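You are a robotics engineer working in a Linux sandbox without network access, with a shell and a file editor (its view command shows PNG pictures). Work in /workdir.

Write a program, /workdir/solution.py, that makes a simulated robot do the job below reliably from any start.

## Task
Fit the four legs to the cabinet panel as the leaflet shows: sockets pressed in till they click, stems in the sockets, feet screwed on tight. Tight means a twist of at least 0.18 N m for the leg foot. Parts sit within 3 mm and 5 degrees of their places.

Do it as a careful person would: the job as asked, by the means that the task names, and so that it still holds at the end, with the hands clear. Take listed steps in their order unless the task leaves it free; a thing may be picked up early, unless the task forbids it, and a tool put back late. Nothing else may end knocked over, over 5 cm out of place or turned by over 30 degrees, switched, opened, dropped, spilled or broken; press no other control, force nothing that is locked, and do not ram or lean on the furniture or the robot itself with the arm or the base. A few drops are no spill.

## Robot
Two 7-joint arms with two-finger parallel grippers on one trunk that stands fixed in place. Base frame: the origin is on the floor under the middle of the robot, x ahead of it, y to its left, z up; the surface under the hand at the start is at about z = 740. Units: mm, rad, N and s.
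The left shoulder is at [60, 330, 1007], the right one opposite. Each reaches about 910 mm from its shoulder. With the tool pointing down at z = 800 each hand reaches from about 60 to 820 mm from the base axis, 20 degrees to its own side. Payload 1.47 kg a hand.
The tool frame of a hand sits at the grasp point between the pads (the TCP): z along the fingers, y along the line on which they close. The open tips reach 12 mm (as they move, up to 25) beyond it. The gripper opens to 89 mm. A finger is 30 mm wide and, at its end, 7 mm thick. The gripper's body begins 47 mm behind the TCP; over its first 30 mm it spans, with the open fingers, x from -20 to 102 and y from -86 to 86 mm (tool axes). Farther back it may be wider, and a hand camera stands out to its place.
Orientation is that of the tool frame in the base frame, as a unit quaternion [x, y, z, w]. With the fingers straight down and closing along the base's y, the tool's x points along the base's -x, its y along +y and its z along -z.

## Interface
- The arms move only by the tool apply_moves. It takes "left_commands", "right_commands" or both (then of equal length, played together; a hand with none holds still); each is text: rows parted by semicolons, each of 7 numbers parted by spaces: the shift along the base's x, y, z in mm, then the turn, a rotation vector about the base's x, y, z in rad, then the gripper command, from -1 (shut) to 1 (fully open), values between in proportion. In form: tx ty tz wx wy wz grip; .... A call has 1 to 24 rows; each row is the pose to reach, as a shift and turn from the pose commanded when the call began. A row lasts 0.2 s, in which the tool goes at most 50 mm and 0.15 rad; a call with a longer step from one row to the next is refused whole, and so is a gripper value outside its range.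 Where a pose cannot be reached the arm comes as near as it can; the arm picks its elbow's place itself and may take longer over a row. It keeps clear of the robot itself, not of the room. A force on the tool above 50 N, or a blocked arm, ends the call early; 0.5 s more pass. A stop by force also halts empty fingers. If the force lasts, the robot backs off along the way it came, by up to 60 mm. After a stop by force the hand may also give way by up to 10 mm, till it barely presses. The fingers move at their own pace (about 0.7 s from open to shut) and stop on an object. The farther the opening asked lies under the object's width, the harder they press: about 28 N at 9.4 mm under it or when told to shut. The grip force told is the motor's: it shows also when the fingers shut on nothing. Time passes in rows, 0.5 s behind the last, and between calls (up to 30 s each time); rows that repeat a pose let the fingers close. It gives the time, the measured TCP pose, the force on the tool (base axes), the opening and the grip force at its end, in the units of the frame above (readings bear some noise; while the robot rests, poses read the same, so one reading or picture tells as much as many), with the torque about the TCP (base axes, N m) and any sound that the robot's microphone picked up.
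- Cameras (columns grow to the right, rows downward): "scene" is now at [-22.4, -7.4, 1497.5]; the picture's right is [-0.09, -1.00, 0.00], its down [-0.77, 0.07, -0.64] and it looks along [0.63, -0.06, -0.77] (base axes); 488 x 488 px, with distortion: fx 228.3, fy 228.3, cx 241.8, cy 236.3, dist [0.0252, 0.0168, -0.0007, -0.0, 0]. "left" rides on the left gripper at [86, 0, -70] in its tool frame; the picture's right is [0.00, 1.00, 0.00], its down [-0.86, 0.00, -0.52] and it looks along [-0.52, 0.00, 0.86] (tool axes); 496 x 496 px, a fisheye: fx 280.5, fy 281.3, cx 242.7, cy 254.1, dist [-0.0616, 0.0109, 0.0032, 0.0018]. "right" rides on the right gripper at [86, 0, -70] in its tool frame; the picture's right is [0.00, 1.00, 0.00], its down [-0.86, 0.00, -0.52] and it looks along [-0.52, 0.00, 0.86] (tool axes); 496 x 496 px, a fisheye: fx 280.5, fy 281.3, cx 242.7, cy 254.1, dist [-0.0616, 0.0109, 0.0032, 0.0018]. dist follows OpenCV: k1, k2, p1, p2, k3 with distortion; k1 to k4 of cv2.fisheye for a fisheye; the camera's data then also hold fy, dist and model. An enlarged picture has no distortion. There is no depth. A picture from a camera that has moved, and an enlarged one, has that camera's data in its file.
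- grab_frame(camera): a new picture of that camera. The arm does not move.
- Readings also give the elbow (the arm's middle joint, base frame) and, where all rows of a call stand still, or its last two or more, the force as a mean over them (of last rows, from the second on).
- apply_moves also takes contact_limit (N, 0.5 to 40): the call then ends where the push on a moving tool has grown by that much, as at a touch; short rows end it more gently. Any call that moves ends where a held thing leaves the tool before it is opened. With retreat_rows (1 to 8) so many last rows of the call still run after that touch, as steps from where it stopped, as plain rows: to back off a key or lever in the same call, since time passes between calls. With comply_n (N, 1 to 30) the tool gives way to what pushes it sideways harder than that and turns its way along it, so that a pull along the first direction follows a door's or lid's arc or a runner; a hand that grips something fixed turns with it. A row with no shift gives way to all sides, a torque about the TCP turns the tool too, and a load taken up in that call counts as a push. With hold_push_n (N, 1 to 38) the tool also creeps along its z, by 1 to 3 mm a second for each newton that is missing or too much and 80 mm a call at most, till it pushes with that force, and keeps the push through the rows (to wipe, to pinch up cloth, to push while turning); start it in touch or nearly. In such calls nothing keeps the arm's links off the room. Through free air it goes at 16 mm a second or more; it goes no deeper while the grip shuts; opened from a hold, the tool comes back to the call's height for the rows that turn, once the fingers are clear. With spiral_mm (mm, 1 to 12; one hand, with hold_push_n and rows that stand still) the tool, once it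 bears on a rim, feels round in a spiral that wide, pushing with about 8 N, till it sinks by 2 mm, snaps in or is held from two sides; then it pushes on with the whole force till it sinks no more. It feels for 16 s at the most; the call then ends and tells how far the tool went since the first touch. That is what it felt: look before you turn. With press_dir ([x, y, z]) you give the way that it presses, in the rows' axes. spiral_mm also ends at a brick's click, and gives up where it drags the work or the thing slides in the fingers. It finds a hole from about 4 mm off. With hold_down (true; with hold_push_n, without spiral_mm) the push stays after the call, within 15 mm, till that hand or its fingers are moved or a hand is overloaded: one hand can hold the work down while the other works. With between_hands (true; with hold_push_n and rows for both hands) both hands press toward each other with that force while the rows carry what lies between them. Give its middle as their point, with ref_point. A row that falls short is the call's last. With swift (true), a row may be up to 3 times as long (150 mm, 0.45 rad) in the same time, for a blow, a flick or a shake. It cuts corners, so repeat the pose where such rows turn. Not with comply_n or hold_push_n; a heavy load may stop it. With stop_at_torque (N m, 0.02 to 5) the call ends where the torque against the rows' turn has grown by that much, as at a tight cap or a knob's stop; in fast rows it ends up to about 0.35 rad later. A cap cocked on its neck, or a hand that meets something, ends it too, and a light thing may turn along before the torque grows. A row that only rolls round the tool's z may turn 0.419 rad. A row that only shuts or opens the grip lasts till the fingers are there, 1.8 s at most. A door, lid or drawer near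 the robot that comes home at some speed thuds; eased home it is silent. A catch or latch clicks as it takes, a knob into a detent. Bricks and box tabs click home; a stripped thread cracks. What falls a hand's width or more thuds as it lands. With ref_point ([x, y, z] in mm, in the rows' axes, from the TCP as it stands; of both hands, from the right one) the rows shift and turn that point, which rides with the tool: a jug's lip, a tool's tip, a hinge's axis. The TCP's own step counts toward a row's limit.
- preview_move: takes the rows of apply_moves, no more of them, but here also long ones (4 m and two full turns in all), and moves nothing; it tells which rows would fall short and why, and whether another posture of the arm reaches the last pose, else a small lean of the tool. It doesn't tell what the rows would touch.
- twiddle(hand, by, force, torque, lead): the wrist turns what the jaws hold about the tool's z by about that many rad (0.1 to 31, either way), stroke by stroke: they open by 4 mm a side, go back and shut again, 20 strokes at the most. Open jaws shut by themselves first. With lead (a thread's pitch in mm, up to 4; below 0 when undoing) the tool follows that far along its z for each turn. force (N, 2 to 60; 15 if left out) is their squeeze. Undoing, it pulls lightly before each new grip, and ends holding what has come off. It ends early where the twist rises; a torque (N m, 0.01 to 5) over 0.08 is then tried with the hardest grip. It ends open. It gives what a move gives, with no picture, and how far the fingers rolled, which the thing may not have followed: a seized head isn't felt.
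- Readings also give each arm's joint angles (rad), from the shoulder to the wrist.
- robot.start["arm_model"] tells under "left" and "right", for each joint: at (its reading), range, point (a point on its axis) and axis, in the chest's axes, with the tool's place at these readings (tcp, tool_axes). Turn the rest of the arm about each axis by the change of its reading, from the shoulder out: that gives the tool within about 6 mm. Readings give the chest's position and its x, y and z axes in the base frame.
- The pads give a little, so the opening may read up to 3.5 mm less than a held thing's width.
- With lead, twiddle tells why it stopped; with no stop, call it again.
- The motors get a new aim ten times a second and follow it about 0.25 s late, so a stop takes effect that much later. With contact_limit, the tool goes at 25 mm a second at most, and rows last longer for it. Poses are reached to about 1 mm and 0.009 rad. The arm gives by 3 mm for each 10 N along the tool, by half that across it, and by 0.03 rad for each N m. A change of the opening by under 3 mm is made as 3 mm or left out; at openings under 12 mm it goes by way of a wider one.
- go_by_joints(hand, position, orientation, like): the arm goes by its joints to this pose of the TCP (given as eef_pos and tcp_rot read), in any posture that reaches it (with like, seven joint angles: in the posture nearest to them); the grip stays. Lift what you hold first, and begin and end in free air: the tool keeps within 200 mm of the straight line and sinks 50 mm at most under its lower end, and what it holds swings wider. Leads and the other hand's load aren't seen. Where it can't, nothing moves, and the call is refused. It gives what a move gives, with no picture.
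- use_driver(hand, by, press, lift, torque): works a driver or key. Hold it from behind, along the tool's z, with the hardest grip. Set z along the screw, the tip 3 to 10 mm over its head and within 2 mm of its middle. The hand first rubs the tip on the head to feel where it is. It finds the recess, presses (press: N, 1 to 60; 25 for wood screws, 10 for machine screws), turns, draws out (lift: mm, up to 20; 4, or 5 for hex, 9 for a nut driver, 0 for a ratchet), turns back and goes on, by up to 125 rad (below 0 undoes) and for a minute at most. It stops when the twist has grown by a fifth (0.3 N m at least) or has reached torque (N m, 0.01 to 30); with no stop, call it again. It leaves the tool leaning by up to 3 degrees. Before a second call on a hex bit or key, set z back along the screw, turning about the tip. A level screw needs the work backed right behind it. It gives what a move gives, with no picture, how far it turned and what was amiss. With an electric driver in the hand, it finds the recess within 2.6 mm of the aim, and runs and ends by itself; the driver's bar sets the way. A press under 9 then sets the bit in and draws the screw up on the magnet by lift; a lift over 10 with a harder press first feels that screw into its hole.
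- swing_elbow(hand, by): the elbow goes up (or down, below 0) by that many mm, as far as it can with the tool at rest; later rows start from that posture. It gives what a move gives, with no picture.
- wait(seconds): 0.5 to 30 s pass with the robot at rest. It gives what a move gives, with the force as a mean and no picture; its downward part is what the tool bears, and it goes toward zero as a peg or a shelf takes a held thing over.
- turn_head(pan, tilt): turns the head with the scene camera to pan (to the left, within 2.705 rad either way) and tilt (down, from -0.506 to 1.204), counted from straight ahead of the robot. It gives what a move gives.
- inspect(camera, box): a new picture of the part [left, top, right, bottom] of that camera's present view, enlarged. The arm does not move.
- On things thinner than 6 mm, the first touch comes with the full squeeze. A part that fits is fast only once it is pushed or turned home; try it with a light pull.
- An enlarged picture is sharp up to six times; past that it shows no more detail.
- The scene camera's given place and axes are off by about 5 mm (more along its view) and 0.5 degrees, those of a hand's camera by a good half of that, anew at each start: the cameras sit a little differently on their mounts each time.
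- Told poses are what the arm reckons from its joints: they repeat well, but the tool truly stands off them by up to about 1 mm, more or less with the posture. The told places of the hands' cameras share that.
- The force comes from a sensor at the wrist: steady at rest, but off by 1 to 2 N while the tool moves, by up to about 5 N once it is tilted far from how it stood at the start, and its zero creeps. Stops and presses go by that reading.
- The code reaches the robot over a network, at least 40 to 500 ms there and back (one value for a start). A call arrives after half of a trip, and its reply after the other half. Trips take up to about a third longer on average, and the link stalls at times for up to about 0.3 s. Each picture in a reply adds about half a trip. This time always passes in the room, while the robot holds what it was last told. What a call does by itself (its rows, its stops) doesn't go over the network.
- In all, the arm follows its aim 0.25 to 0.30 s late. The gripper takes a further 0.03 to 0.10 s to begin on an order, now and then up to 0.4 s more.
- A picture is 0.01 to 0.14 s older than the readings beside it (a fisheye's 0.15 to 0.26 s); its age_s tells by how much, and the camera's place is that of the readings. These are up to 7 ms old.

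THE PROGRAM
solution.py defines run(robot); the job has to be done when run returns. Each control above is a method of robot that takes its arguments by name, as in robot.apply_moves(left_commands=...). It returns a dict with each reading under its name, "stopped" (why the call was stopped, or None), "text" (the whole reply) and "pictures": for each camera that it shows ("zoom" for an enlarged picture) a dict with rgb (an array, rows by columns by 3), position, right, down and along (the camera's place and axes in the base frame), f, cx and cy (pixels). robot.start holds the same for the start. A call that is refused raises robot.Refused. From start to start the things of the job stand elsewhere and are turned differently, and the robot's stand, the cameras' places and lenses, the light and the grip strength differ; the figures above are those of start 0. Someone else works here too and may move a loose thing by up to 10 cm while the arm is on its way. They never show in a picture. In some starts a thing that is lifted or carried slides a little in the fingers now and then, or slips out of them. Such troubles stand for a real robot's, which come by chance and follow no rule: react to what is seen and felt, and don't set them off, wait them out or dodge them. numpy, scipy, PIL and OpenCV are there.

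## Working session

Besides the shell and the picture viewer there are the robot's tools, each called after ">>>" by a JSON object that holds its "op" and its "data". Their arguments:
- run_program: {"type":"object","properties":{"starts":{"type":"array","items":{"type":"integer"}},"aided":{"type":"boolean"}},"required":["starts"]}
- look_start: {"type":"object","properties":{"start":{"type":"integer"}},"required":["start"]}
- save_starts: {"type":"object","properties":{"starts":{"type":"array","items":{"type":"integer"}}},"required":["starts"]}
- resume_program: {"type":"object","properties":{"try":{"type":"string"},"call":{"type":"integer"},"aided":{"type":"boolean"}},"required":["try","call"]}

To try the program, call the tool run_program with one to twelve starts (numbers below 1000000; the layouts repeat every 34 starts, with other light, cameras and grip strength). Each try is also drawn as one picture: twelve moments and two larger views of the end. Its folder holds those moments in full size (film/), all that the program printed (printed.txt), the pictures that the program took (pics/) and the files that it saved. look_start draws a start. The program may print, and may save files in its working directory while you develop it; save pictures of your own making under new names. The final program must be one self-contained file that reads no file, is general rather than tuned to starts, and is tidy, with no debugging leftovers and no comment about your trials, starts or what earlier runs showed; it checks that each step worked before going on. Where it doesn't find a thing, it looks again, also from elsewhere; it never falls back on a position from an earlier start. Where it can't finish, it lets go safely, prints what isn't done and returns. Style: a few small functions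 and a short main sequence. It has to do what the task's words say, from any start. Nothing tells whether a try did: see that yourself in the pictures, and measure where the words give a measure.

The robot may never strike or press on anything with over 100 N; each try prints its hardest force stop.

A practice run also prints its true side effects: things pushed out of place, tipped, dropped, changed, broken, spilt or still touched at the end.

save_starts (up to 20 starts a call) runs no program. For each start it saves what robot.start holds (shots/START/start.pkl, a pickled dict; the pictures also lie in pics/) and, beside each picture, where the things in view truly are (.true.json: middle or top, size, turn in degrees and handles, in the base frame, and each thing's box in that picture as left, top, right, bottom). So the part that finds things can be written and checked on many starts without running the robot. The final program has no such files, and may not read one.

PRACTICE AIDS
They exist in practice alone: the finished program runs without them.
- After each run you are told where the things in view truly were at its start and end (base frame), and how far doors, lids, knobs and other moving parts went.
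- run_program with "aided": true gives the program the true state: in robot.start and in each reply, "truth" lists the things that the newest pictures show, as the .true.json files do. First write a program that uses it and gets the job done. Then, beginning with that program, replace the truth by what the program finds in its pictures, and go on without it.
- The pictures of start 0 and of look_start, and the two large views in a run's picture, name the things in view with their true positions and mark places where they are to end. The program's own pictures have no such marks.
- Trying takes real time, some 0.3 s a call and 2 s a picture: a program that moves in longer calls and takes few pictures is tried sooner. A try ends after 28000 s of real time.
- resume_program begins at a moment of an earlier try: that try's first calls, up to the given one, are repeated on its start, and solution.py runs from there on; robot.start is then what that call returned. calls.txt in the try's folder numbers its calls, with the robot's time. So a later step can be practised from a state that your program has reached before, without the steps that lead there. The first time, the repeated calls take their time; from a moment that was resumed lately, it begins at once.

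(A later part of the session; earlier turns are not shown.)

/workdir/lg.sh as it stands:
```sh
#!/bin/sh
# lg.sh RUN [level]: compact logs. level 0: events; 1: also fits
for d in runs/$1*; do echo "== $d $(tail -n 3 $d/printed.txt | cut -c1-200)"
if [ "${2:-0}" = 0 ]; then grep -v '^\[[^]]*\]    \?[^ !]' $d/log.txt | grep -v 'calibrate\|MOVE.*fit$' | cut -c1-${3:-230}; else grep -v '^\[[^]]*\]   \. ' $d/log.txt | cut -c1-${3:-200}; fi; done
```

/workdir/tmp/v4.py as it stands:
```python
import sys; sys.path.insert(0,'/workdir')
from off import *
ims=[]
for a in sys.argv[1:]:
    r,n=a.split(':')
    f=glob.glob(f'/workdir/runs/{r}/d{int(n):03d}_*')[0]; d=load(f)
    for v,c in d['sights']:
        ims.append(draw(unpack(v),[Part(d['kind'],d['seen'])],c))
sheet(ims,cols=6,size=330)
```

>>> {"op": "run_program", "data": {"starts": [0,1,2,4,5,6,7,9,10,13,16,18], "aided": true}}

```text
start 0: the program ran to its end; ended at 1324 s after 677 calls; force stops 0; side effects: none; picture: runs/022_start0/film.png
truly, at the start (base frame, mm): leg stem middle [723.0, -472.0, 790.0], turned -67.0 degrees; leg stem middle [459.0, -544.0, 790.0], turned -87.0 degrees; leg stem middle [767.0, -230.0, 790.0], turned -145.0 degrees; leg stem middle [520.0, -342.0, 790.0], turned 154.0 degrees; leg socket middle [519.0, 245.0, 757.0], turned 4.0 degrees; leg foot middle [447.0, -42.0, 755.0], turned -111.0 degrees; leg socket middle [542.0, 443.0, 757.0], turned 104.0 degrees; leg foot middle [437.0, -449.0, 755.0], turned -90.0 degrees; leg socket middle [639.0, 227.0, 757.0], turned 3.0 degrees; leg foot middle [646.0, -327.0, 755.0], turned 157.0 degrees; leg socket middle [516.0, 329.0, 757.0], turned 35.0 degrees; leg foot middle [736.0, -343.0, 755.0], turned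 78.0 degrees
truly, at the end (base frame, mm): leg stem middle [690.0, 90.0, 825.0], turned 147.0 degrees; leg stem middle [540.0, -190.0, 825.0], turned -33.0 degrees; leg stem middle [540.0, 90.0, 825.0], turned -93.0 degrees; leg stem middle [690.0, -190.0, 825.0], turned 147.0 degrees; leg socket middle [540.0, 90.0, 778.0], turned 90.0 degrees; leg foot middle [690.0, -190.0, 875.0], turned 61.0 degrees; leg socket middle [540.0, -190.0, 778.0], turned 90.0 degrees; leg foot middle [690.0, 90.0, 875.0], turned -30.0 degrees; leg socket middle [690.0, 90.0, 778.0], turned 90.0 degrees; leg foot middle [540.0, -190.0, 875.0], turned -166.0 degrees; leg socket middle [690.0, -190.0, 778.0], turned -90.0 degrees; leg foot middle [540.0, 90.0, 875.0], turned 126.0 degrees
Trying again: test drop.
Trying again: test drop.
Trying again: test drop.
Trying again: test drop.
Trying again: test drop.

start 1: the program ran to its end; ended at 1326 s after 627 calls; force stops 0; side effects: none; picture: runs/022_start1/film.png
truly, at the start (base frame, mm): leg stem middle [437.0, -99.0, 790.0], turned -170.0 degrees; leg stem middle [701.0, -506.0, 790.0], turned -170.0 degrees; leg stem middle [874.0, -339.0, 790.0], turned -155.0 degrees; leg stem middle [777.0, -198.0, 790.0], turned 130.0 degrees; leg socket middle [608.0, 228.0, 757.0], turned 48.0 degrees; leg foot middle [775.0, -300.0, 755.0], turned 38.0 degrees; leg socket middle [479.0, 232.0, 757.0], turned 115.0 degrees; leg foot middle [527.0, -492.0, 755.0], turned 162.0 degrees; leg socket middle [755.0, 209.0, 757.0], turned -64.0 degrees; leg foot middle [671.0, -390.0, 755.0], turned -52.0 degrees; leg socket middle [691.0, 373.0, 757.0], turned 123.0 degrees; leg foot middle [533.0, -374.0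, 755.0], turned -82.0 degrees
truly, at the end (base frame, mm): leg stem middle [690.0, 90.0, 825.0], turned -93.0 degrees; leg stem middle [690.0, -190.0, 825.0], turned -153.0 degrees; leg stem middle [540.0, 90.0, 825.0], turned -92.0 degrees; leg stem middle [540.0, -190.0, 825.0], turned 147.0 degrees; leg socket middle [540.0, 90.0, 778.0], turned -90.0 degrees; leg foot middle [690.0, 90.0, 875.0], turned 82.0 degrees; leg socket middle [690.0, -190.0, 778.0], turned 90.0 degrees; leg foot middle [540.0, 90.0, 875.0], turned -139.0 degrees; leg socket middle [690.0, 90.0, 778.0], turned -90.0 degrees; leg foot middle [540.0, -190.0, 875.0], turned -31.0 degrees; leg socket middle [540.0, -190.0, 778.0], turned 90.0 degrees; leg foot middle [690.0, -190.0, 875.0], turned -60.0 degrees
Trying again: test drop.
Trying again: test drop.
Trying again: test drop.

start 2: the program ran to its end; ended at 1401 s after 683 calls; force stops 0; side effects: none; picture: runs/022_start2/film.png
truly, at the start (base frame, mm): leg stem middle [461.0, -117.0, 790.0], turned 106.0 degrees; leg stem middle [540.0, -517.0, 790.0], turned -159.0 degrees; leg stem middle [648.0, -325.0, 790.0], turned -16.0 degrees; leg stem middle [745.0, -307.0, 790.0], turned -67.0 degrees; leg socket middle [466.0, 252.0, 757.0], turned 19.0 degrees; leg foot middle [451.0, -346.0, 755.0], turned -180.0 degrees; leg socket middle [592.0, 457.0, 757.0], turned 164.0 degrees; leg foot middle [525.0, -416.0, 755.0], turned -85.0 degrees; leg socket middle [677.0, 200.0, 757.0], turned 14.0 degrees; leg foot middle [558.0, -342.0, 755.0], turned -88.0 degrees; leg socket middle [691.0, 382.0, 757.0], turned -172.0 degrees; leg foot middle [681.0, -475.0, 755.0], turned 175.0 degrees
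truly, at the end (base frame, mm): leg stem middle [690.0, 90.0, 825.0], turned 147.0 degrees; leg stem middle [540.0, 90.0, 825.0], turned -93.0 degrees; leg stem middle [540.0, -190.0, 825.0], turned 27.0 degrees; leg stem middle [690.0, -190.0, 825.0], turned -92.0 degrees; leg socket middle [690.0, -190.0, 778.0], turned -90.0 degrees; leg foot middle [690.0, -190.0, 875.0], turned -154.0 degrees; leg socket middle [540.0, -190.0, 778.0], turned 90.0 degrees; leg foot middle [540.0, 90.0, 875.0], turned -26.0 degrees; leg socket middle [690.0, 90.0, 778.0], turned 90.0 degrees; leg foot middle [540.0, -190.0, 875.0], turned -77.0 degrees; leg socket middle [540.0, 90.0, 778.0], turned -90.0 degrees; leg foot middle [690.0, 90.0, 875.0], turned -123.0 degrees
Trying again: the grip missed the socket.
Trying again: test drop.
Trying again: test drop.
Trying again: test drop.
Trying again: test drop.
Trying again: test drop.
Trying again: test drop.

start 4: the program ran to its end; ended at 1424 s after 730 calls; force stops 0; side effects: none; picture: runs/022_start4/film.png
truly, at the start (base frame, mm): leg stem middle [450.0, 22.0, 790.0], turned 128.0 degrees; leg stem middle [621.0, -459.0, 790.0], turned 152.0 degrees; leg stem middle [740.0, -246.0, 790.0], turned -12.0 degrees; leg stem middle [612.0, -330.0, 790.0], turned -20.0 degrees; leg socket middle [671.0, 363.0, 757.0], turned 49.0 degrees; leg foot middle [609.0, -255.0, 755.0], turned 92.0 degrees; leg socket middle [461.0, 357.0, 757.0], turned 107.0 degrees; leg foot middle [465.0, -251.0, 755.0], turned -9.0 degrees; leg socket middle [568.0, 372.0, 757.0], turned 41.0 degrees; leg foot middle [810.0, -239.0, 755.0], turned -22.0 degrees; leg socket middle [626.0, 542.0, 757.0],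 turned 97.0 degrees; leg foot middle [792.0, -401.0, 755.0], turned 135.0 degrees
truly, at the end (base frame, mm): leg stem middle [690.0, 190.0, 825.0], turned 149.0 degrees; leg stem middle [690.0, -90.0, 825.0], turned -153.0 degrees; leg stem middle [540.0, -90.0, 825.0], turned 87.0 degrees; leg stem middle [540.0, 190.0, 825.0], turned 27.0 degrees; leg socket middle [540.0, 190.0, 778.0], turned 90.0 degrees; leg foot middle [690.0, -90.0, 875.0], turned 109.0 degrees; leg socket middle [690.0, 190.0, 778.0], turned 90.0 degrees; leg foot middle [690.0, 190.0, 875.0], turned 50.0 degrees; leg socket middle [540.0, -90.0, 778.0], turned 90.0 degrees; leg foot middle [540.0, 190.0, 875.0], turned -21.0 degrees; leg socket middle [690.0, -90.0, 778.0], turned 90.0 degrees; leg foot middle [540.0, -90.0, 875.0], turned 172.0 degrees
Trying again: test drop.
Trying again: test drop.
Trying again: test drop.
Trying again: test drop.
Trying again: test drop.
Trying again: test drop.

start 5: the program ran to its end; ended at 1151 s after 600 calls; force stops 0; side effects: none; picture: runs/022_start5/film.png
truly, at the start (base frame, mm): leg stem middle [440.0, 132.0, 790.0], turned -156.0 degrees; leg stem middle [676.0, -139.0, 790.0], turned -65.0 degrees; leg stem middle [756.0, -203.0, 790.0], turned -2.0 degrees; leg stem middle [782.0, -329.0, 790.0], turned -119.0 degrees; leg socket middle [537.0, 458.0, 757.0], turned -33.0 degrees; leg foot middle [461.0, -200.0, 755.0], turned -99.0 degrees; leg socket middle [449.0, 356.0, 758.0], turned -4.0 degrees; leg foot middle [648.0, -270.0, 755.0], turned -121.0 degrees; leg socket middle [672.0, 459.0, 757.0], turned -1.0 degrees; leg foot middle [564.0, -141.0, 755.0], turned 168.0 degrees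; leg socket middle [546.0, 676.0, 757.0], turned 151.0 degrees; leg foot middle [432.0, -38.0, 755.0], turned 168.0 degrees
truly, at the end (base frame, mm): leg stem middle [690.0, 290.0, 825.0], turned -152.0 degrees; leg stem middle [540.0, 10.0, 825.0], turned -33.0 degrees; leg stem middle [540.0, 290.0, 825.0], turned 147.0 degrees; leg stem middle [690.0, 10.0, 825.0], turned -93.0 degrees; leg socket middle [690.0, 290.0, 778.0], turned -90.0 degrees; leg foot middle [690.0, 10.0, 875.0], turned -72.0 degrees; leg socket middle [690.0, 10.0, 778.0], turned -90.0 degrees; leg foot middle [540.0, 10.0, 875.0], turned -75.0 degrees; leg socket middle [540.0, 290.0, 778.0], turned -90.0 degrees; leg foot middle [540.0, 290.0, 875.0], turned -129.0 degrees; leg socket middle [540.0, 10.0, 778.0], turned 90.0 degrees; leg foot middle [690.0, 290.0, 875.0], turned -173.0 degrees
Trying again: test drop.
Trying again: test drop.
Trying again: test drop.
Trying again: the grip missed the foot.

start 6: the program ran to its end; ended at 1382 s after 697 calls; force stops 0; side effects: none; picture: runs/022_start6/film.png
truly, at the start (base frame, mm): leg stem middle [635.0, -209.0, 790.0], turned 2.0 degrees; leg stem middle [536.0, -300.0, 790.0], turned 130.0 degrees; leg stem middle [732.0, -356.0, 790.0], turned -65.0 degrees; leg stem middle [733.0, -218.0, 790.0], turned -1.0 degrees; leg socket middle [614.0, 296.0, 757.0], turned -170.0 degrees; leg foot middle [474.0, -215.0, 755.0], turned 102.0 degrees; leg socket middle [484.0, 502.0, 757.0], turned 47.0 degrees; leg foot middle [452.0, -318.0, 755.0], turned 77.0 degrees; leg socket middle [448.0, 121.0, 757.0], turned -96.0 degrees; leg foot middle [579.0, -453.0, 755.0], turned 103.0 degrees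; leg socket middle [705.0, 382.0, 757.0], turned 80.0 degrees; leg foot middle [638.0, -291.0, 755.0], turned -97.0 degrees
truly, at the end (base frame, mm): leg stem middle [690.0, -90.0, 825.0], turned 27.0 degrees; leg stem middle [540.0, -90.0, 825.0], turned 147.0 degrees; leg stem middle [690.0, 190.0, 825.0], turned -33.0 degrees; leg stem middle [540.0, 190.0, 825.0], turned -153.0 degrees; leg socket middle [690.0, 190.0, 778.0], turned -90.0 degrees; leg foot middle [690.0, 190.0, 875.0], turned 171.0 degrees; leg socket middle [540.0, -90.0, 778.0], turned 90.0 degrees; leg foot middle [690.0, -90.0, 875.0], turned 105.0 degrees; leg socket middle [690.0, -90.0, 778.0], turned -90.0 degrees; leg foot middle [540.0, 190.0, 875.0], turned -163.0 degrees; leg socket middle [540.0, 190.0, 778.0], turned 90.0 degrees; leg foot middle [540.0, -90.0, 875.0], turned -68.0 degrees
Trying again: test drop.
Trying again: the right hand was stopped: stopped in row 7 (right hand): the force on the tool changed by as much as was asked; the commanded pose now lies on the row's line, as far along as the tool got.
Trying again: test drop.
Trying again: test drop.
Trying again: test drop.

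start 7: the program ran to its end; ended at 1979 s after 900 calls; force stops 0; side effects: none; picture: runs/022_start7/film.png
truly, at the start (base frame, mm): leg stem middle [430.0, -146.0, 790.0], turned 78.0 degrees; leg stem middle [490.0, -503.0, 790.0], turned -87.0 degrees; leg stem middle [668.0, -279.0, 790.0], turned 88.0 degrees; leg stem middle [810.0, -295.0, 790.0], turned 141.0 degrees; leg socket middle [654.0, 212.0, 757.0], turned -172.0 degrees; leg foot middle [452.0, -314.0, 755.0], turned -90.0 degrees; leg socket middle [552.0, 436.0, 757.0], turned -17.0 degrees; leg foot middle [673.0, -501.0, 755.0], turned -168.0 degrees; leg socket middle [709.0, 308.0, 757.0], turned -145.0 degrees; leg foot middle [781.0, -392.0, 755.0], turned 101.0 degrees; leg socket middle [535.0, 296.0, 757.0], turned 149.0 degrees; leg foot middle [546.0, -354.0, 755.0], turned -139.0 degrees
truly, at the end (base frame, mm): leg stem middle [690.0, -190.0, 825.0], turned -93.0 degrees; leg stem middle [540.0, 90.0, 825.0], turned -33.0 degrees; leg stem middle [540.0, -190.0, 825.0], turned 147.0 degrees; leg stem middle [690.0, 90.0, 825.0], turned 147.0 degrees; leg socket middle [690.0, 90.0, 778.0], turned -90.0 degrees; leg foot middle [690.0, -190.0, 875.0], turned -72.0 degrees; leg socket middle [540.0, -190.0, 778.0], turned -90.0 degrees; leg foot middle [539.0, 90.0, 875.0], turned 165.0 degrees; leg socket middle [690.0, -190.0, 778.0], turned 90.0 degrees; leg foot middle [690.0, 90.0, 875.0], turned -58.0 degrees; leg socket middle [540.0, 90.0, 778.0], turned 90.0 degrees; leg foot middle [540.0, -190.0, 875.0], turned -119.0 degrees
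Trying again: test drop.
Trying again: test drop.
Trying again: test drop.
Trying again: test drop.
Trying again: test drop.
Trying again: test drop.

start 9: the program ran to its end; ended at 1309 s after 665 calls; force stops 4, the hardest at 55 N; side effects: leg stem3 is still touched; picture: runs/022_start9/film.png
truly, at the start (base frame, mm): leg stem middle [635.0, -180.0, 790.0], turned 102.0 degrees; leg stem middle [685.0, -381.0, 790.0], turned 60.0 degrees; leg stem middle [858.0, -185.0, 790.0], turned -118.0 degrees; leg stem middle [454.0, -377.0, 790.0], turned -70.0 degrees; leg socket middle [468.0, 414.0, 757.0], turned 60.0 degrees; leg foot middle [455.0, 91.0, 755.0], turned -163.0 degrees; leg socket middle [662.0, 564.0, 757.0], turned 68.0 degrees; leg foot middle [752.0, -169.0, 755.0], turned 177.0 degrees; leg socket middle [452.0, 235.0, 758.0], turned -145.0 degrees; leg foot middle [479.0, -198.0, 755.0], turned 117.0 degrees; leg socket middle [603.0, 417.0, 757.0], turned 78.0 degrees; leg foot middle [767.0, -361.0, 755.0], turned -76.0 degrees
truly, at the end (base frame, mm): leg stem middle [690.0, 241.0, 825.0], turned 150.0 degrees; leg stem middle [690.0, -40.0, 825.0], turned 89.0 degrees; leg stem middle [540.0, -40.0, 825.0], turned -150.0 degrees; leg stem middle [634.0, 137.0, 820.0], turned 20.0 degrees; leg socket middle [540.0, 240.0, 778.0], turned 90.0 degrees; leg foot middle [455.0, 91.0, 755.0], turned -163.0 degrees; leg socket middle [540.0, -40.0, 777.0], turned 90.0 degrees; leg foot middle [763.0, -171.0, 755.0], turned 178.0 degrees; leg socket middle [690.0, -40.0, 778.0], turned 90.0 degrees; leg foot middle [479.0, -198.0, 755.0], turned 117.0 degrees; leg socket middle [690.0, 240.0, 778.0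], turned 90.0 degrees; leg foot middle [767.0, -361.0, 755.0], turned -76.0 degrees; cabinet leg leaflet middle [916.0, 146.0, 873.0], turned -93.0 degrees
Trying again: test drop.
Trying again: test drop.
Trying again: test drop.
Trying again: test drop.
Trying again: no further stem was found.
Trying again: the stem has slid in the fingers.
Trying again: the left hand fell short of its aim.
Trying again: the left hand was stopped: stopped in row 7 (left hand): the force on the tool passed its limit at 55 N (the readings are from after the stop); the commanded pose is now the measured one.
Trying again: the left hand fell short of its aim.
Trying again: the left hand was stopped: stopped in row 6 (left hand): the force on the tool passed its limit at 55 N (the readings are from after the stop); the commanded pose is now the measured one.
Trying again: the left hand fell short of its aim.
Trying again: the left hand was stopped: stopped in row 6 (left hand): the force on the tool passed its limit at 55 N (the readings are from after the stop); the commanded pose is now the measured one.
Not done: a stem could not be brought to its place. Still to fit: 0 x socket, 1 x stem, 4 x foot
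The hands are not clear yet: the left hand fell short of its aim.
The hands are not clear yet: the left hand was stopped: stopped in row 6 (left hand): the force on the tool passed its limit at 54 N (the readings are from after the stop); the commanded pose is now the measured one.
The hands are not clear yet: the left hand fell short of its aim.

start 10: the program ran to its end; ended at 1534 s after 807 calls; force stops 0; side effects: none; picture: runs/022_start10/film.png
truly, at the start (base frame, mm): leg stem middle [823.0, -19.0, 790.0], turned 14.0 degrees; leg stem middle [625.0, -54.0, 790.0], turned 113.0 degrees; leg stem middle [632.0, -137.0, 790.0], turned -41.0 degrees; leg stem middle [774.0, -209.0, 790.0], turned -162.0 degrees; leg socket middle [443.0, 446.0, 757.0], turned 114.0 degrees; leg foot middle [434.0, 10.0, 755.0], turned 79.0 degrees; leg socket middle [450.0, 595.0, 757.0], turned 141.0 degrees; leg foot middle [530.0, -65.0, 755.0], turned -10.0 degrees; leg socket middle [579.0, 547.0, 757.0], turned -129.0 degrees; leg foot middle [585.0, -217.0, 755.0], turned -115.0 degrees; leg socket middle [618.0, 655.0, 757.0], turned -176.0 degrees; leg foot middle [446.0, 227.0, 755.0], turned 68.0 degrees
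truly, at the end (base frame, mm): leg stem middle [540.0, 110.0, 825.0], turned 87.0 degrees; leg stem middle [690.0, 390.0, 825.0], turned 147.0 degrees; leg stem middle [690.0, 110.0, 825.0], turned 28.0 degrees; leg stem middle [540.0, 390.0, 825.0], turned -93.0 degrees; leg socket middle [690.0, 390.0, 778.0], turned 90.0 degrees; leg foot middle [690.0, 390.0, 875.0], turned 105.0 degrees; leg socket middle [540.0, 110.0, 778.0], turned -90.0 degrees; leg foot middle [540.0, 390.0, 875.0], turned 47.0 degrees; leg socket middle [690.0, 110.0, 778.0], turned -90.0 degrees; leg foot middle [540.0, 110.0, 875.0], turned -79.0 degrees; leg socket middle [540.0, 390.0, 778.0], turned 90.0 degrees; leg foot middle [690.0, 110.0, 875.0], turned -38.0 degrees
Trying again: test drop.
Trying again: test drop.
Trying again: test drop.
Trying again: test drop.
Trying again: test drop.
Trying again: test drop.

start 13: the program ran to its end; ended at 2990 s after 1433 calls; force stops 0; side effects: none; picture: runs/022_start13/film.png
truly, at the start (base frame, mm): leg stem middle [614.0, -232.0, 790.0], turned 86.0 degrees; leg stem middle [566.0, -349.0, 790.0], turned -66.0 degrees; leg stem middle [476.0, -315.0, 790.0], turned -177.0 degrees; leg stem middle [707.0, -287.0, 790.0], turned 109.0 degrees; leg socket middle [591.0, 300.0, 757.0], turned -168.0 degrees; leg foot middle [543.0, -461.0, 755.0], turned 166.0 degrees; leg socket middle [605.0, 404.0, 757.0], turned 122.0 degrees; leg foot middle [456.0, -191.0, 755.0], turned 69.0 degrees; leg socket middle [488.0, 515.0, 757.0], turned 166.0 degrees; leg foot middle [436.0, -72.0, 755.0], turned 75.0 degrees; leg socket middle [713.0, 290.0, 757.0], turned 150.0 degrees; leg foot middle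 [847.0, -441.0, 755.0], turned 132.0 degrees
truly, at the end (base frame, mm): leg stem middle [808.0, 18.0, 757.0], turned 2.0 degrees; leg stem middle [540.0, -140.0, 825.0], turned -30.0 degrees; leg stem middle [690.0, -140.0, 825.0], turned -148.0 degrees; leg stem middle [540.0, 140.0, 825.0], turned -31.0 degrees; leg socket middle [540.0, 140.0, 778.0], turned -90.0 degrees; leg foot middle [543.0, -461.0, 755.0], turned 166.0 degrees; leg socket middle [690.0, -140.0, 778.0], turned 90.0 degrees; leg foot middle [456.0, -191.0, 755.0], turned 69.0 degrees; leg socket middle [540.0, -140.0, 778.0], turned 90.0 degrees; leg foot middle [436.0, -72.0, 755.0], turned 75.0 degrees; leg socket middle [690.0, 140.0, 778.0], turned 90.0 degrees; leg foot middle [847.0, -441.0, 755.0], turned 132.0 degrees
Trying again: test drop.
Trying again: test drop.
Trying again: test drop.
Trying again: test drop.
Trying again: no further stem was found.
Trying again: no further stem was found.
Trying again: no further stem was found.
Trying again: no further stem was found.
Trying again: no further stem was found.
Trying again: no further stem was found.
Trying again: no further stem was found.
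Trying again: no further stem was found.
Not done: a stem could not be brought to its place. Still to fit: 0 x socket, 1 x stem, 4 x foot

start 16: the program ran to its end; ended at 419 s after 201 calls; force stops 0; side effects: none; picture: runs/022_start16/film.png
truly, at the start (base frame, mm): leg stem middle [857.0, -300.0, 790.0], turned 178.0 degrees; leg stem middle [726.0, -334.0, 790.0], turned 92.0 degrees; leg stem middle [451.0, -311.0, 790.0], turned 126.0 degrees; leg stem middle [798.0, -319.0, 790.0], turned 1.0 degrees; leg socket middle [569.0, 301.0, 757.0], turned 130.0 degrees; leg foot middle [442.0, -197.0, 755.0], turned 63.0 degrees; leg socket middle [721.0, 430.0, 757.0], turned -169.0 degrees; leg foot middle [469.0, -457.0, 755.0], turned 172.0 degrees; leg socket middle [714.0, 241.0, 757.0], turned -54.0 degrees; leg foot middle [549.0, -379.0, 755.0], turned -62.0 degrees; leg socket middle [486.0, 221.0, 757.0], turned -86.0 degrees; leg foot middle [771.0, -448.0, 755.0], turned 156.0 degrees
truly, at the end (base frame, mm): leg stem middle [857.0, -300.0, 790.0], turned 178.0 degrees; leg stem middle [726.0, -334.0, 790.0], turned 92.0 degrees; leg stem middle [451.0, -311.0, 790.0], turned 126.0 degrees; leg stem middle [798.0, -319.0, 790.0], turned 1.0 degrees; leg socket middle [690.0, 90.0, 778.0], turned 90.0 degrees; leg foot middle [442.0, -197.0, 755.0], turned 63.0 degrees; leg socket middle [540.0, 90.0, 778.0], turned -90.0 degrees; leg foot middle [469.0, -457.0, 755.0], turned 172.0 degrees; leg socket middle [771.0, -17.0, 763.0], turned 83.0 degrees; leg foot middle [549.0, -379.0, 755.0], turned -62.0 degrees; leg socket middle [690.0, -190.0, 778.0], turned -90.0 degrees; leg foot middle [771.0, -448.0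, 755.0], turned 156.0 degrees
Trying again: test drop.
Trying again: test drop.
Trying again: no socket can be gripped.
Trying again: no socket can be gripped.
Trying again: no socket can be gripped.
Trying again: no socket can be gripped.
Trying again: no socket can be gripped.
Trying again: no socket can be gripped.
Trying again: no socket can be gripped.
Trying again: no socket can be gripped.
Not done: a socket could not be brought to its place. Still to fit: 1 x socket, 4 x stem, 4 x foot

start 18: the program ran to its end; ended at 1574 s after 772 calls; force stops 0; side effects: none; picture: runs/022_start18/film.png
truly, at the start (base frame, mm): leg stem middle [826.0, -353.0, 790.0], turned 55.0 degrees; leg stem middle [559.0, -323.0, 790.0], turned -67.0 degrees; leg stem middle [731.0, -234.0, 790.0], turned -140.0 degrees; leg stem middle [461.0, -309.0, 790.0], turned 60.0 degrees; leg socket middle [473.0, 333.0, 757.0], turned 141.0 degrees; leg foot middle [486.0, -435.0, 755.0], turned 156.0 degrees; leg socket middle [727.0, 419.0, 757.0], turned -1.0 degrees; leg foot middle [680.0, -373.0, 755.0], turned 27.0 degrees; leg socket middle [549.0, 563.0, 757.0], turned 150.0 degrees; leg foot middle [476.0, -195.0, 755.0], turned -14.0 degrees; leg socket middle [776.0, 326.0, 757.0], turned -75.0 degrees; leg foot middle [445.0, -33.0, 755.0], turned 92.0 degrees
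truly, at the end (base frame, mm): leg stem middle [540.0, -90.0, 825.0], turned 88.0 degrees; leg stem middle [690.0, 190.0, 825.0], turned -152.0 degrees; leg stem middle [690.0, -90.0, 825.0], turned -153.0 degrees; leg stem middle [540.0, 190.0, 825.0], turned -93.0 degrees; leg socket middle [690.0, 190.0, 778.0], turned 90.0 degrees; leg foot middle [540.0, -90.0, 875.0], turned -154.0 degrees; leg socket middle [540.0, 190.0, 778.0], turned -90.0 degrees; leg foot middle [690.0, -90.0, 875.0], turned 55.0 degrees; leg socket middle [690.0, -90.0, 778.0], turned -90.0 degrees; leg foot middle [540.0, 190.0, 875.0], turned 119.0 degrees; leg socket middle [540.0, -90.0, 778.0], turned -90.0 degrees; leg foot middle [690.0, 190.0, 875.0], turned 89.0 degrees
Trying again: test drop.
Trying again: test drop.
Trying again: test drop.
Trying again: test drop.
Trying again: test drop.
Trying again: test drop.
```

```bash
cd /workdir && mkdir -p old/v3 && cp a_geo.py b_vis.py c_hand.py d_job.py z_dev.py old/v3/ && ./lg.sh 022_start9 0 260 | tail -n +2 | head -70
```

```text
The hands are not clear yet: the left hand was stopped: stopped in row 6 (left hand): the force on the tool passed its limit at 54 N (the readings are from after the stop); the commanded pose is now t
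The hands are not clear yet: the left hand fell short of its aim.
[37 63s] SURVEY 1 loose 12 all 12 | unknown: 
[46 89s] TEST DROP socket [628.9 364.  813.4] 8 20
[48 91s] TROUBLE test drop
[55 98s] SURVEY 3 loose 11 all 11 | unknown: [('soc', [637.0, 385.0, 757.0], 0)]
[71 120s] EXAMINE 4 socket [636.7 384.8 757.3] moved [ 0.8 -0.2 -0.2] tilt 0.2 share 0.92 score 8490 err [-0.3 -0.2  0.3] true tilt 0
[79 152s] TEST DROP socket [638.5 378.6 791.8] 4 17
[81 154s] TROUBLE test drop
[88 161s] SURVEY 6 loose 11 all 11 | unknown: [('soc', [654.0, 375.0, 757.0], 0)]
[104 185s] EXAMINE 7 socket [654.4 375.6 757.8] moved [0.8 0.3 0.3] tilt 0.8 share 0.85 score 7289 err [0.4 0.6 0.8] true tilt 0
[168 320s] MOVE left socket [453.9 235.8 757.5] relay
[210 395s] SURVEY 22 loose 8 all 12 | unknown: 
[219 412s] TEST DROP stem [666.4 -98.9 852.4] 11 18
[221 414s] TROUBLE test drop
[228 422s] SURVEY 24 loose 7 all 11 | unknown: [('ste', [702.0, -211.0, 757.0], 90)]
[244 446s] EXAMINE 25 stem [ 702.  -211.4  757.5] moved [-0.2 -0.2  0.5] tilt 90.6 share 0.96 score 6926 err [-0.  -0.4  0.5] true tilt 90
[255 476s] TEST DROP stem [ 629.1 -127.8  851.2] 25 34
[257 478s] TROUBLE test drop
[264 485s] SURVEY 27 loose 5 all 9 | unknown: [('ste', [710.0, -215.0, 757.0], 90), ('ste', [697.0, -144.0, 757.0], 90), ('foo', [754.0, -173.0, 755.0], 0)]
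[280 510s] EXAMINE 28 stem [ 710.4 -202.9  757.1] moved [-44.3 -29.7   2.1] tilt 89.6 share 0.63 score 3140 err [ 0.4 12.1  0.1] true tilt 90
[297 548s] EXAMINE 29 stem [ 697.4 -147.9  764.6] moved [-2.8  1.9  7.6] tilt 74.1 share 0.42 score 1431 err [ 0.4 -3.9  7.6] true tilt 90
[314 588s] EXAMINE 30 stem [ 710.3 -204.3  757.5] moved [4.  9.4 0.5] tilt 90.0 share 0.63 score 3212 err [ 0.3 10.7  0.5] true tilt 90
[320 613s] SEARCH 31
[335 636s] EXAMINE 32 stem [409.1 520.2 879.2] moved [-64.7  72.3 122.2] tilt 63.4 share 0.64 score 0 err [-287.9  664.2  122.2] true tilt 90
[351 672s] EXAMINE 33 foot [383.  462.6 885.9] moved [-79.4  41.2  95.9] tilt 17.0 share 0.42 score 0 err [-72.  371.6 130.9] true tilt 0
[369 707s] EXAMINE 34 foot [316.8 549.4 879.2] moved [-100.5    7.4  122.2] tilt 64.9 share 0.40 score 0 err [-138.2  458.4  124.2] true tilt 0
[375 728s] SEARCH 35
[390 750s] EXAMINE 36 foot [832.1 -29.9 808.3] moved [-45.   14.   51.3] tilt 70.0 share 0.31 score 152 err [ 78.1 143.1  53.3] true tilt 0
[407 785s] EXAMINE 37 foot [ 536.9 -564.5  844.4] moved [ 93.9 -59.6  89.4] tilt 132.8 share 0.24 score 0 err [-230.1 -203.5   89.4] true tilt 0
[424 820s] EXAMINE 38 stem [868.6 -28.7 744.1] moved [-60.8 -17.4 -22.1] tilt 138.4 share 0.35 score 118 err [ 10.6 156.3 -45.9] true tilt 0
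[430 841s] SEARCH 39
[447 866s] EXAMINE 40 stem [369.4  63.7 892.1] moved [-75.6 -75.7 135.1] tilt 168.7 share 0.63 score 0 err [-327.6  207.7  135.1] true tilt 90
[462 903s] EXAMINE 41 stem [856.5 276.4 782.6] moved [-37.7 -66.9  25.6] tilt 69.5 share 0.41 score 266 err [159.5 420.4  25.6] true tilt 90
[467 922s] SEARCH 42
[472 932s] SEARCH 43
[477 942s] SEARCH 44
[499 981s] MOVE right stem [ 859.2 -184.7  790. ] relay
[533 1042s] TROUBLE no further stem was found
[538 1048s] SURVEY 55 loose 3 all 9 | unknown: [('ste', [676.0, -214.0, 757.0], 90), ('ste', [698.0, -142.0, 757.0], 90), ('foo', [763.0, -171.0, 755.0], 0)]
[554 1073s] EXAMINE 56 stem [ 698.5 -142.1  757.1] moved [-65.1  28.9   2.1] tilt 89.7 share 0.92 score 6580 err [ 0.5 -0.1  0.1] true tilt 90
[571 1108s] EXAMINE 57 stem [ 676.  -214.4  757.6] moved [-0.3 -0.2  0.6] tilt 90.3 share 0.98 score 6760 err [-0.  -0.4  0.6] true tilt 90
[588 1147s] EXAMINE 58 foot [ 762.5 -170.9  755.7] moved [-1.1  0.   0.7] tilt 1.5 share 0.99 score 4488 err [-0.5  0.1  0.7] true tilt 0
[588 1147s] MOVE right stem [ 676.  -214.4  757.6] relay
[626 1226s] MOVE right stem [ 698.5 -142.1  757.1] relay
[655 1289s]   ! slid? 69 stem [544.9 238.9 898.8] moved [ 5.3 -1.6  3.6] tilt 10.9 share 0.76 score 5.0 err [-10.1   6.9  45.8] true tilt 6
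[655 1289s] TROUBLE the stem has slid in the fingers
[656 1293s] TROUBLE the left hand fell short of its aim
[657 1295s]   ! play 7  l [616.7, 144.4, 877.6] ypr [165.5  13.8  -0.5] roll -0.11 F [-0.8, 0.9, 1.5] M [-0.33, -0.04, -0.08] gap 26.5 26.8 ['stopped in row 7 (left hand): the force on the tool passed its limit at 55 N (the readings are from after the stop)']
[657 1295s] TROUBLE the left hand was stopped: stopped in row 7 (left hand): the force on the tool passed its limit at 55 N (the readings are from after the stop); the commanded pose is now the measured one
[658 1297s] TROUBLE the left hand fell short of its aim
[659 1299s]   ! play 6  l [616.4, 145.3, 877.6] ypr [165.7  13.4   0. ] roll -0.10 F [-0.3, 1.1, 0.4] M [-0.25, -0.02, -0.05] gap 26.5 26.7 ['stopped in row 6 (left hand): the force on the tool passed its limit at 55 N (the readings are from after the stop)']
[659 1299s] TROUBLE the left hand was stopped: stopped in row 6 (left hand): the force on the tool passed its limit at 55 N (the readings are from after the stop); the commanded pose is now the measured one
[660 1301s] TROUBLE the left hand fell short of its aim
[661 1303s]   ! play 6  l [616.1, 142.3, 877.2] ypr [165.3  13.6  -0.1] roll -0.11 F [-0.3, 1.0, 1.7] M [-0.33, 0.05, -0.07] gap 26.5 26.6 ['stopped in row 6 (left hand): the force on the tool passed its limit at 55 N (the readings are from after the stop)']
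[661 1303s] TROUBLE the left hand was stopped: stopped in row 6 (left hand): the force on the tool passed its limit at 55 N (the readings are from after the stop); the commanded pose is now the measured one
[663 1307s]   ! play 6  l [616.1, 142.4, 877.3] ypr [165.3  13.2   0.2] roll -0.10 F [-1.0, 0.8, 2.7] M [-0.23, 0.05, -0.05] gap 26.5 26.3 ['stopped in row 6 (left hand): the force on the tool passed its limit at 54 N (the readings are from after the stop)']
[665 1309s] END 1364 s real fitted 7
```

```bash
cd /workdir && ./lg.sh 022_start13 0 200 | tail -n +3 | head -48; ./lg.sh 022_start16 0 200 | tail -n +3 | head -16
```

```text
Not done: a stem could not be brought to its place. Still to fit: 0 x socket, 1 x stem, 4 x foot
[36 73s] SURVEY 1 loose 12 all 12 | unknown: 
[66 149s] TEST DROP socket [583.7 281.4 777.6] 5 18
[68 152s] TROUBLE test drop
[75 160s] SURVEY 6 loose 10 all 11 | unknown: [('soc', [586.0, 282.0, 757.0], 0)]
[91 189s] EXAMINE 7 socket [585.3 282.  757. ] moved [ 1.4  0.1 -0.5] tilt 0.2 share 0.95 score 6524 err [-0.7 -0.   0. ] true tilt 0
[121 275s] TEST DROP socket [572.2 131.8 832.8] 22 42
[123 277s] TROUBLE test drop
[130 286s] SURVEY 12 loose 9 all 11 | unknown: [('soc', [585.0, 150.0, 789.0], 35)]
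[146 315s] EXAMINE 13 socket [584.4 150.3 789. ] moved [-0.3 -0.3 -0.3] tilt 34.3 share 0.95 score 9160 err [-0.6  0.3  0. ] true tilt 35
[146 315s] MOVE left socket [584.4 150.3 789. ] relay
[213 475s] SURVEY 22 loose 8 all 12 | unknown: 
[222 499s] TEST DROP stem [ 689.3 -140.1  894.4] 18 18
[224 501s] TROUBLE test drop
[230 508s] SURVEY 24 loose 7 all 11 | unknown: [('ste', [808.0, 18.0, 757.0], 90)]
[246 538s] EXAMINE 25 stem [809.4  18.3 757.9] moved [ 2.  -0.6  0.9] tilt 88.1 share 0.61 score 3693 err [1.4 0.3 0.9] true tilt 90
[251 552s] SEARCH 26
[266 579s] EXAMINE 27 stem [418.8 456.2 854.8] moved [-74.2  91.4  64.8] tilt 152.2 share 0.31 score 0 err [-389.2  438.2   97.8] true tilt 90
[282 614s] EXAMINE 28 stem [383.1 500.4 784.5] moved [-62.6 120.2  27.5] tilt 20.7 share 0.12 score 0 err [-424.9  482.4   27.5] true tilt 90
[299 650s] EXAMINE 29 stem [329.5 571.8 776.5] moved [-121.   111.3  -13.5] tilt 162.6 share 0.10 score 0 err [-478.5  553.8   19.5] true tilt 90
[305 669s] SEARCH 30
[310 680s] SEARCH 31
[325 706s] EXAMINE 32 stem [375.9 624.3 743.1] moved [-52.6  68.6 -46.9] tilt 4.9 share 0.11 score 0 err [-432.1  606.3  -13.9] true tilt 90
[341 743s] EXAMINE 33 stem [351.1 123.9 882.5] moved [-51.4  36.7 125.5] tilt 16.7 share 0.43 score 0 err [-124.9  438.9   92.5] true tilt 0
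[346 757s] SEARCH 34
[362 782s] EXAMINE 35 stem [340.4 356.  771.6] moved [-86.6   9.7 -18.4] tilt 41.7 share 0.16 score 0 err [-467.6  338.    14.6] true tilt 90
[368 802s] SEARCH 36
[373 814s] SEARCH 37
[383 837s] TEST DROP stem [ 695.9 -202.7  857.3] 11 18
[385 840s] TROUBLE test drop
[392 848s] SURVEY 39 loose 6 all 10 | unknown: [('ste', [808.0, 18.0, 757.0], 90), ('ste', [708.0, -313.0, 757.0], 90)]
[408 877s] EXAMINE 40 stem [ 708.1 -313.7  757.3] moved [-0.4 -0.8  0.3] tilt 90.3 share 0.97 score 6294 err [ 0.1 -0.7  0.3] true tilt 90
[426 914s] EXAMINE 41 stem [809.6  18.4 757.6] moved [ 2.1 -0.5  0.6] tilt 88.3 share 0.59 score 3257 err [1.6 0.4 0.6] true tilt 90
[431 928s] SEARCH 42
[436 944s] SEARCH 43
[441 956s] SEARCH 44
[458 985s] EXAMINE 45 stem [344.5  19.2 885.5] moved [-45.3 -91.7 128.5] tilt 164.4 share 0.46 score 0 err [-131.5  334.2   95.5] true tilt 0
[475 1020s] EXAMINE 46 stem [370.4 613.4 746.3] moved [-29.5  34.9 -10.7] tilt 17.8 share 0.16 score 0 err [-437.6  595.4  -10.7] true tilt 90
[479 1037s] SEARCH 47
[496 1062s] EXAMINE 48 stem [389.5 452.1 837.6] moved [-36.6 110.2  47.6] tilt 21.1 share 0.18 score 0 err [-418.5  434.1   80.6] true tilt 90
[502 1082s] SEARCH 49
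[507 1093s] SEARCH 50
[548 1175s] MOVE right stem [ 708.1 -313.7  757.3] relay
[584 1256s] TROUBLE no further stem was found
[589 1262s] SURVEY 65 loose 4 all 11 | unknown: [('ste', [808.0, 18.0, 757.0], 90)]
[605 1290s] EXAMINE 66 stem [812.9  17.7 758.2] moved [ 5.4 -1.3  1.2] tilt 88.0 share 0.39 score 1406 err [ 4.9 -0.3  1.2] true tilt 90
[610 1304s] SEARCH 67
[615 1321s] SEARCH 68
Not done: a socket could not be brought to its place. Still to fit: 1 x socket, 4 x stem, 4 x foot
[37 73s] SURVEY 1 loose 12 all 12 | unknown: 
[71 160s] TEST DROP socket [709.2 209.5 788.9] 6 17
[73 162s] TROUBLE test drop
[80 171s] SURVEY 6 loose 10 all 11 | unknown: [('soc', [715.0, 208.0, 757.0], 0)]
[96 199s] EXAMINE 7 socket [715.1 207.3 757.3] moved [ 1.5 -0.9 -0.2] tilt 0.1 share 1.00 score 9078 err [ 0.1 -0.7  0.3] true tilt 0
[106 235s] TEST DROP socket [689.2  91.2 837.6] 15 15
[108 237s] TROUBLE test drop
[115 246s] SURVEY 9 loose 10 all 11 | unknown: [('soc', [771.0, -17.0, 763.0], 92)]
[131 277s] EXAMINE 10 socket [770.4 -14.5 762.2] moved [-0.2  1.8 -0.4] tilt 93.3 share 0.95 score 5049 err [-0.6  2.5 -0.8] true tilt 92
[177 394s] TROUBLE no socket can be gripped
[182 400s] SURVEY 17 loose 9 all 12 | unknown: 
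[182 400s] TROUBLE no socket can be gripped
[185 400s] SURVEY 18 loose 9 all 12 | unknown: 
[185 400s] TROUBLE no socket can be gripped
[188 400s] SURVEY 19 loose 9 all 12 | unknown: 
```

```bash
cd /workdir && python3 tmp/v4.py 022_start9:28 022_start9:29 022_start13:25 022_start13:66 022_start16:10 022_start9:69 022_start9:68; grep -n '^\[6[45]' runs/022_start9/log.txt | cut -c1-230 | head -24
```

```text
196:[640 1258s]   . play 23 {'contact_limit': 2.5} r [600.8, 53.8, 826.2] ypr [137.   76.5   2.2] roll 2.16 F [0.2, 1.3, 0.7] M [-0.1, -0.04, -0.2] gap 33.5 27.6 ['stopped in row 12 (right hand): the force on the tool changed by a
197:[640 1258s]   . set down r [600.8, 53.8, 826.2] ypr [137.   76.5   2.2] roll 2.16 F [0.2, 1.3, 0.7] M [-0.1, -0.04, -0.2] gap 33.5 27.6 ['stopped in row 12 (right hand): the force on the tool changed by as much as was asked']
198:[642 1261s] MOVE left stem [614.5  39.  820. ] fit
199:[648 1274s]    loose 67 stem [609.5  43.9 820. ] moved [-5.   4.9 -0. ] tilt 0.0 share 0.99 score 8.4 err [-0.5 -0.1 -0. ] true tilt 0
200:[648 1274s]    grip lean 0 slope 0 pitch 0 roll 0.4 gap 34/56 slack 99 tips at [-0.  0. 46.]
201:[650 1280s]   . play 7 {'contact_limit': 8} l [610.0, 43.8, 840.6] ypr [130.8  -0.3   0.2] roll 0.33 F [0.1, 1.2, -0.7] M [-0.19, 0.02, 0.0] gap 55.9 0.1 
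202:[652 1283s]   . gripped l [609.2, 43.5, 840.1] ypr [130.8   0.1  -0.2] roll 0.32 F [0.3, 1.2, -0.8] M [-0.2, 0.04, 0.0] gap 34.0 27.5 
203:[655 1289s]    held 68 stem [538.7 240.4 895.3] moved [-0.9 -0.1  0.1] tilt 0.3 share 0.51 score 2.5 err [-16.3   8.4  42.3] true tilt 6
204:[655 1289s]   ! slid? 69 stem [544.9 238.9 898.8] moved [ 5.3 -1.6  3.6] tilt 10.9 share 0.76 score 5.0 err [-10.1   6.9  45.8] true tilt 6
205:[655 1289s] TROUBLE the stem has slid in the fingers
206:[656 1293s] TROUBLE the left hand fell short of its aim
207:[657 1295s]   ! play 7  l [616.7, 144.4, 877.6] ypr [165.5  13.8  -0.5] roll -0.11 F [-0.8, 0.9, 1.5] M [-0.33, -0.04, -0.08] gap 26.5 26.8 ['stopped in row 7 (left hand): the force on the tool passed its limit at 55 N (the re
208:[657 1295s] TROUBLE the left hand was stopped: stopped in row 7 (left hand): the force on the tool passed its limit at 55 N (the readings are from after the stop); the commanded pose is now the measured one
209:[658 1297s] TROUBLE the left hand fell short of its aim
210:[659 1299s]   ! play 6  l [616.4, 145.3, 877.6] ypr [165.7  13.4   0. ] roll -0.10 F [-0.3, 1.1, 0.4] M [-0.25, -0.02, -0.05] gap 26.5 26.7 ['stopped in row 6 (left hand): the force on the tool passed its limit at 55 N (the re
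211:[659 1299s] TROUBLE the left hand was stopped: stopped in row 6 (left hand): the force on the tool passed its limit at 55 N (the readings are from after the stop); the commanded pose is now the measured one
```

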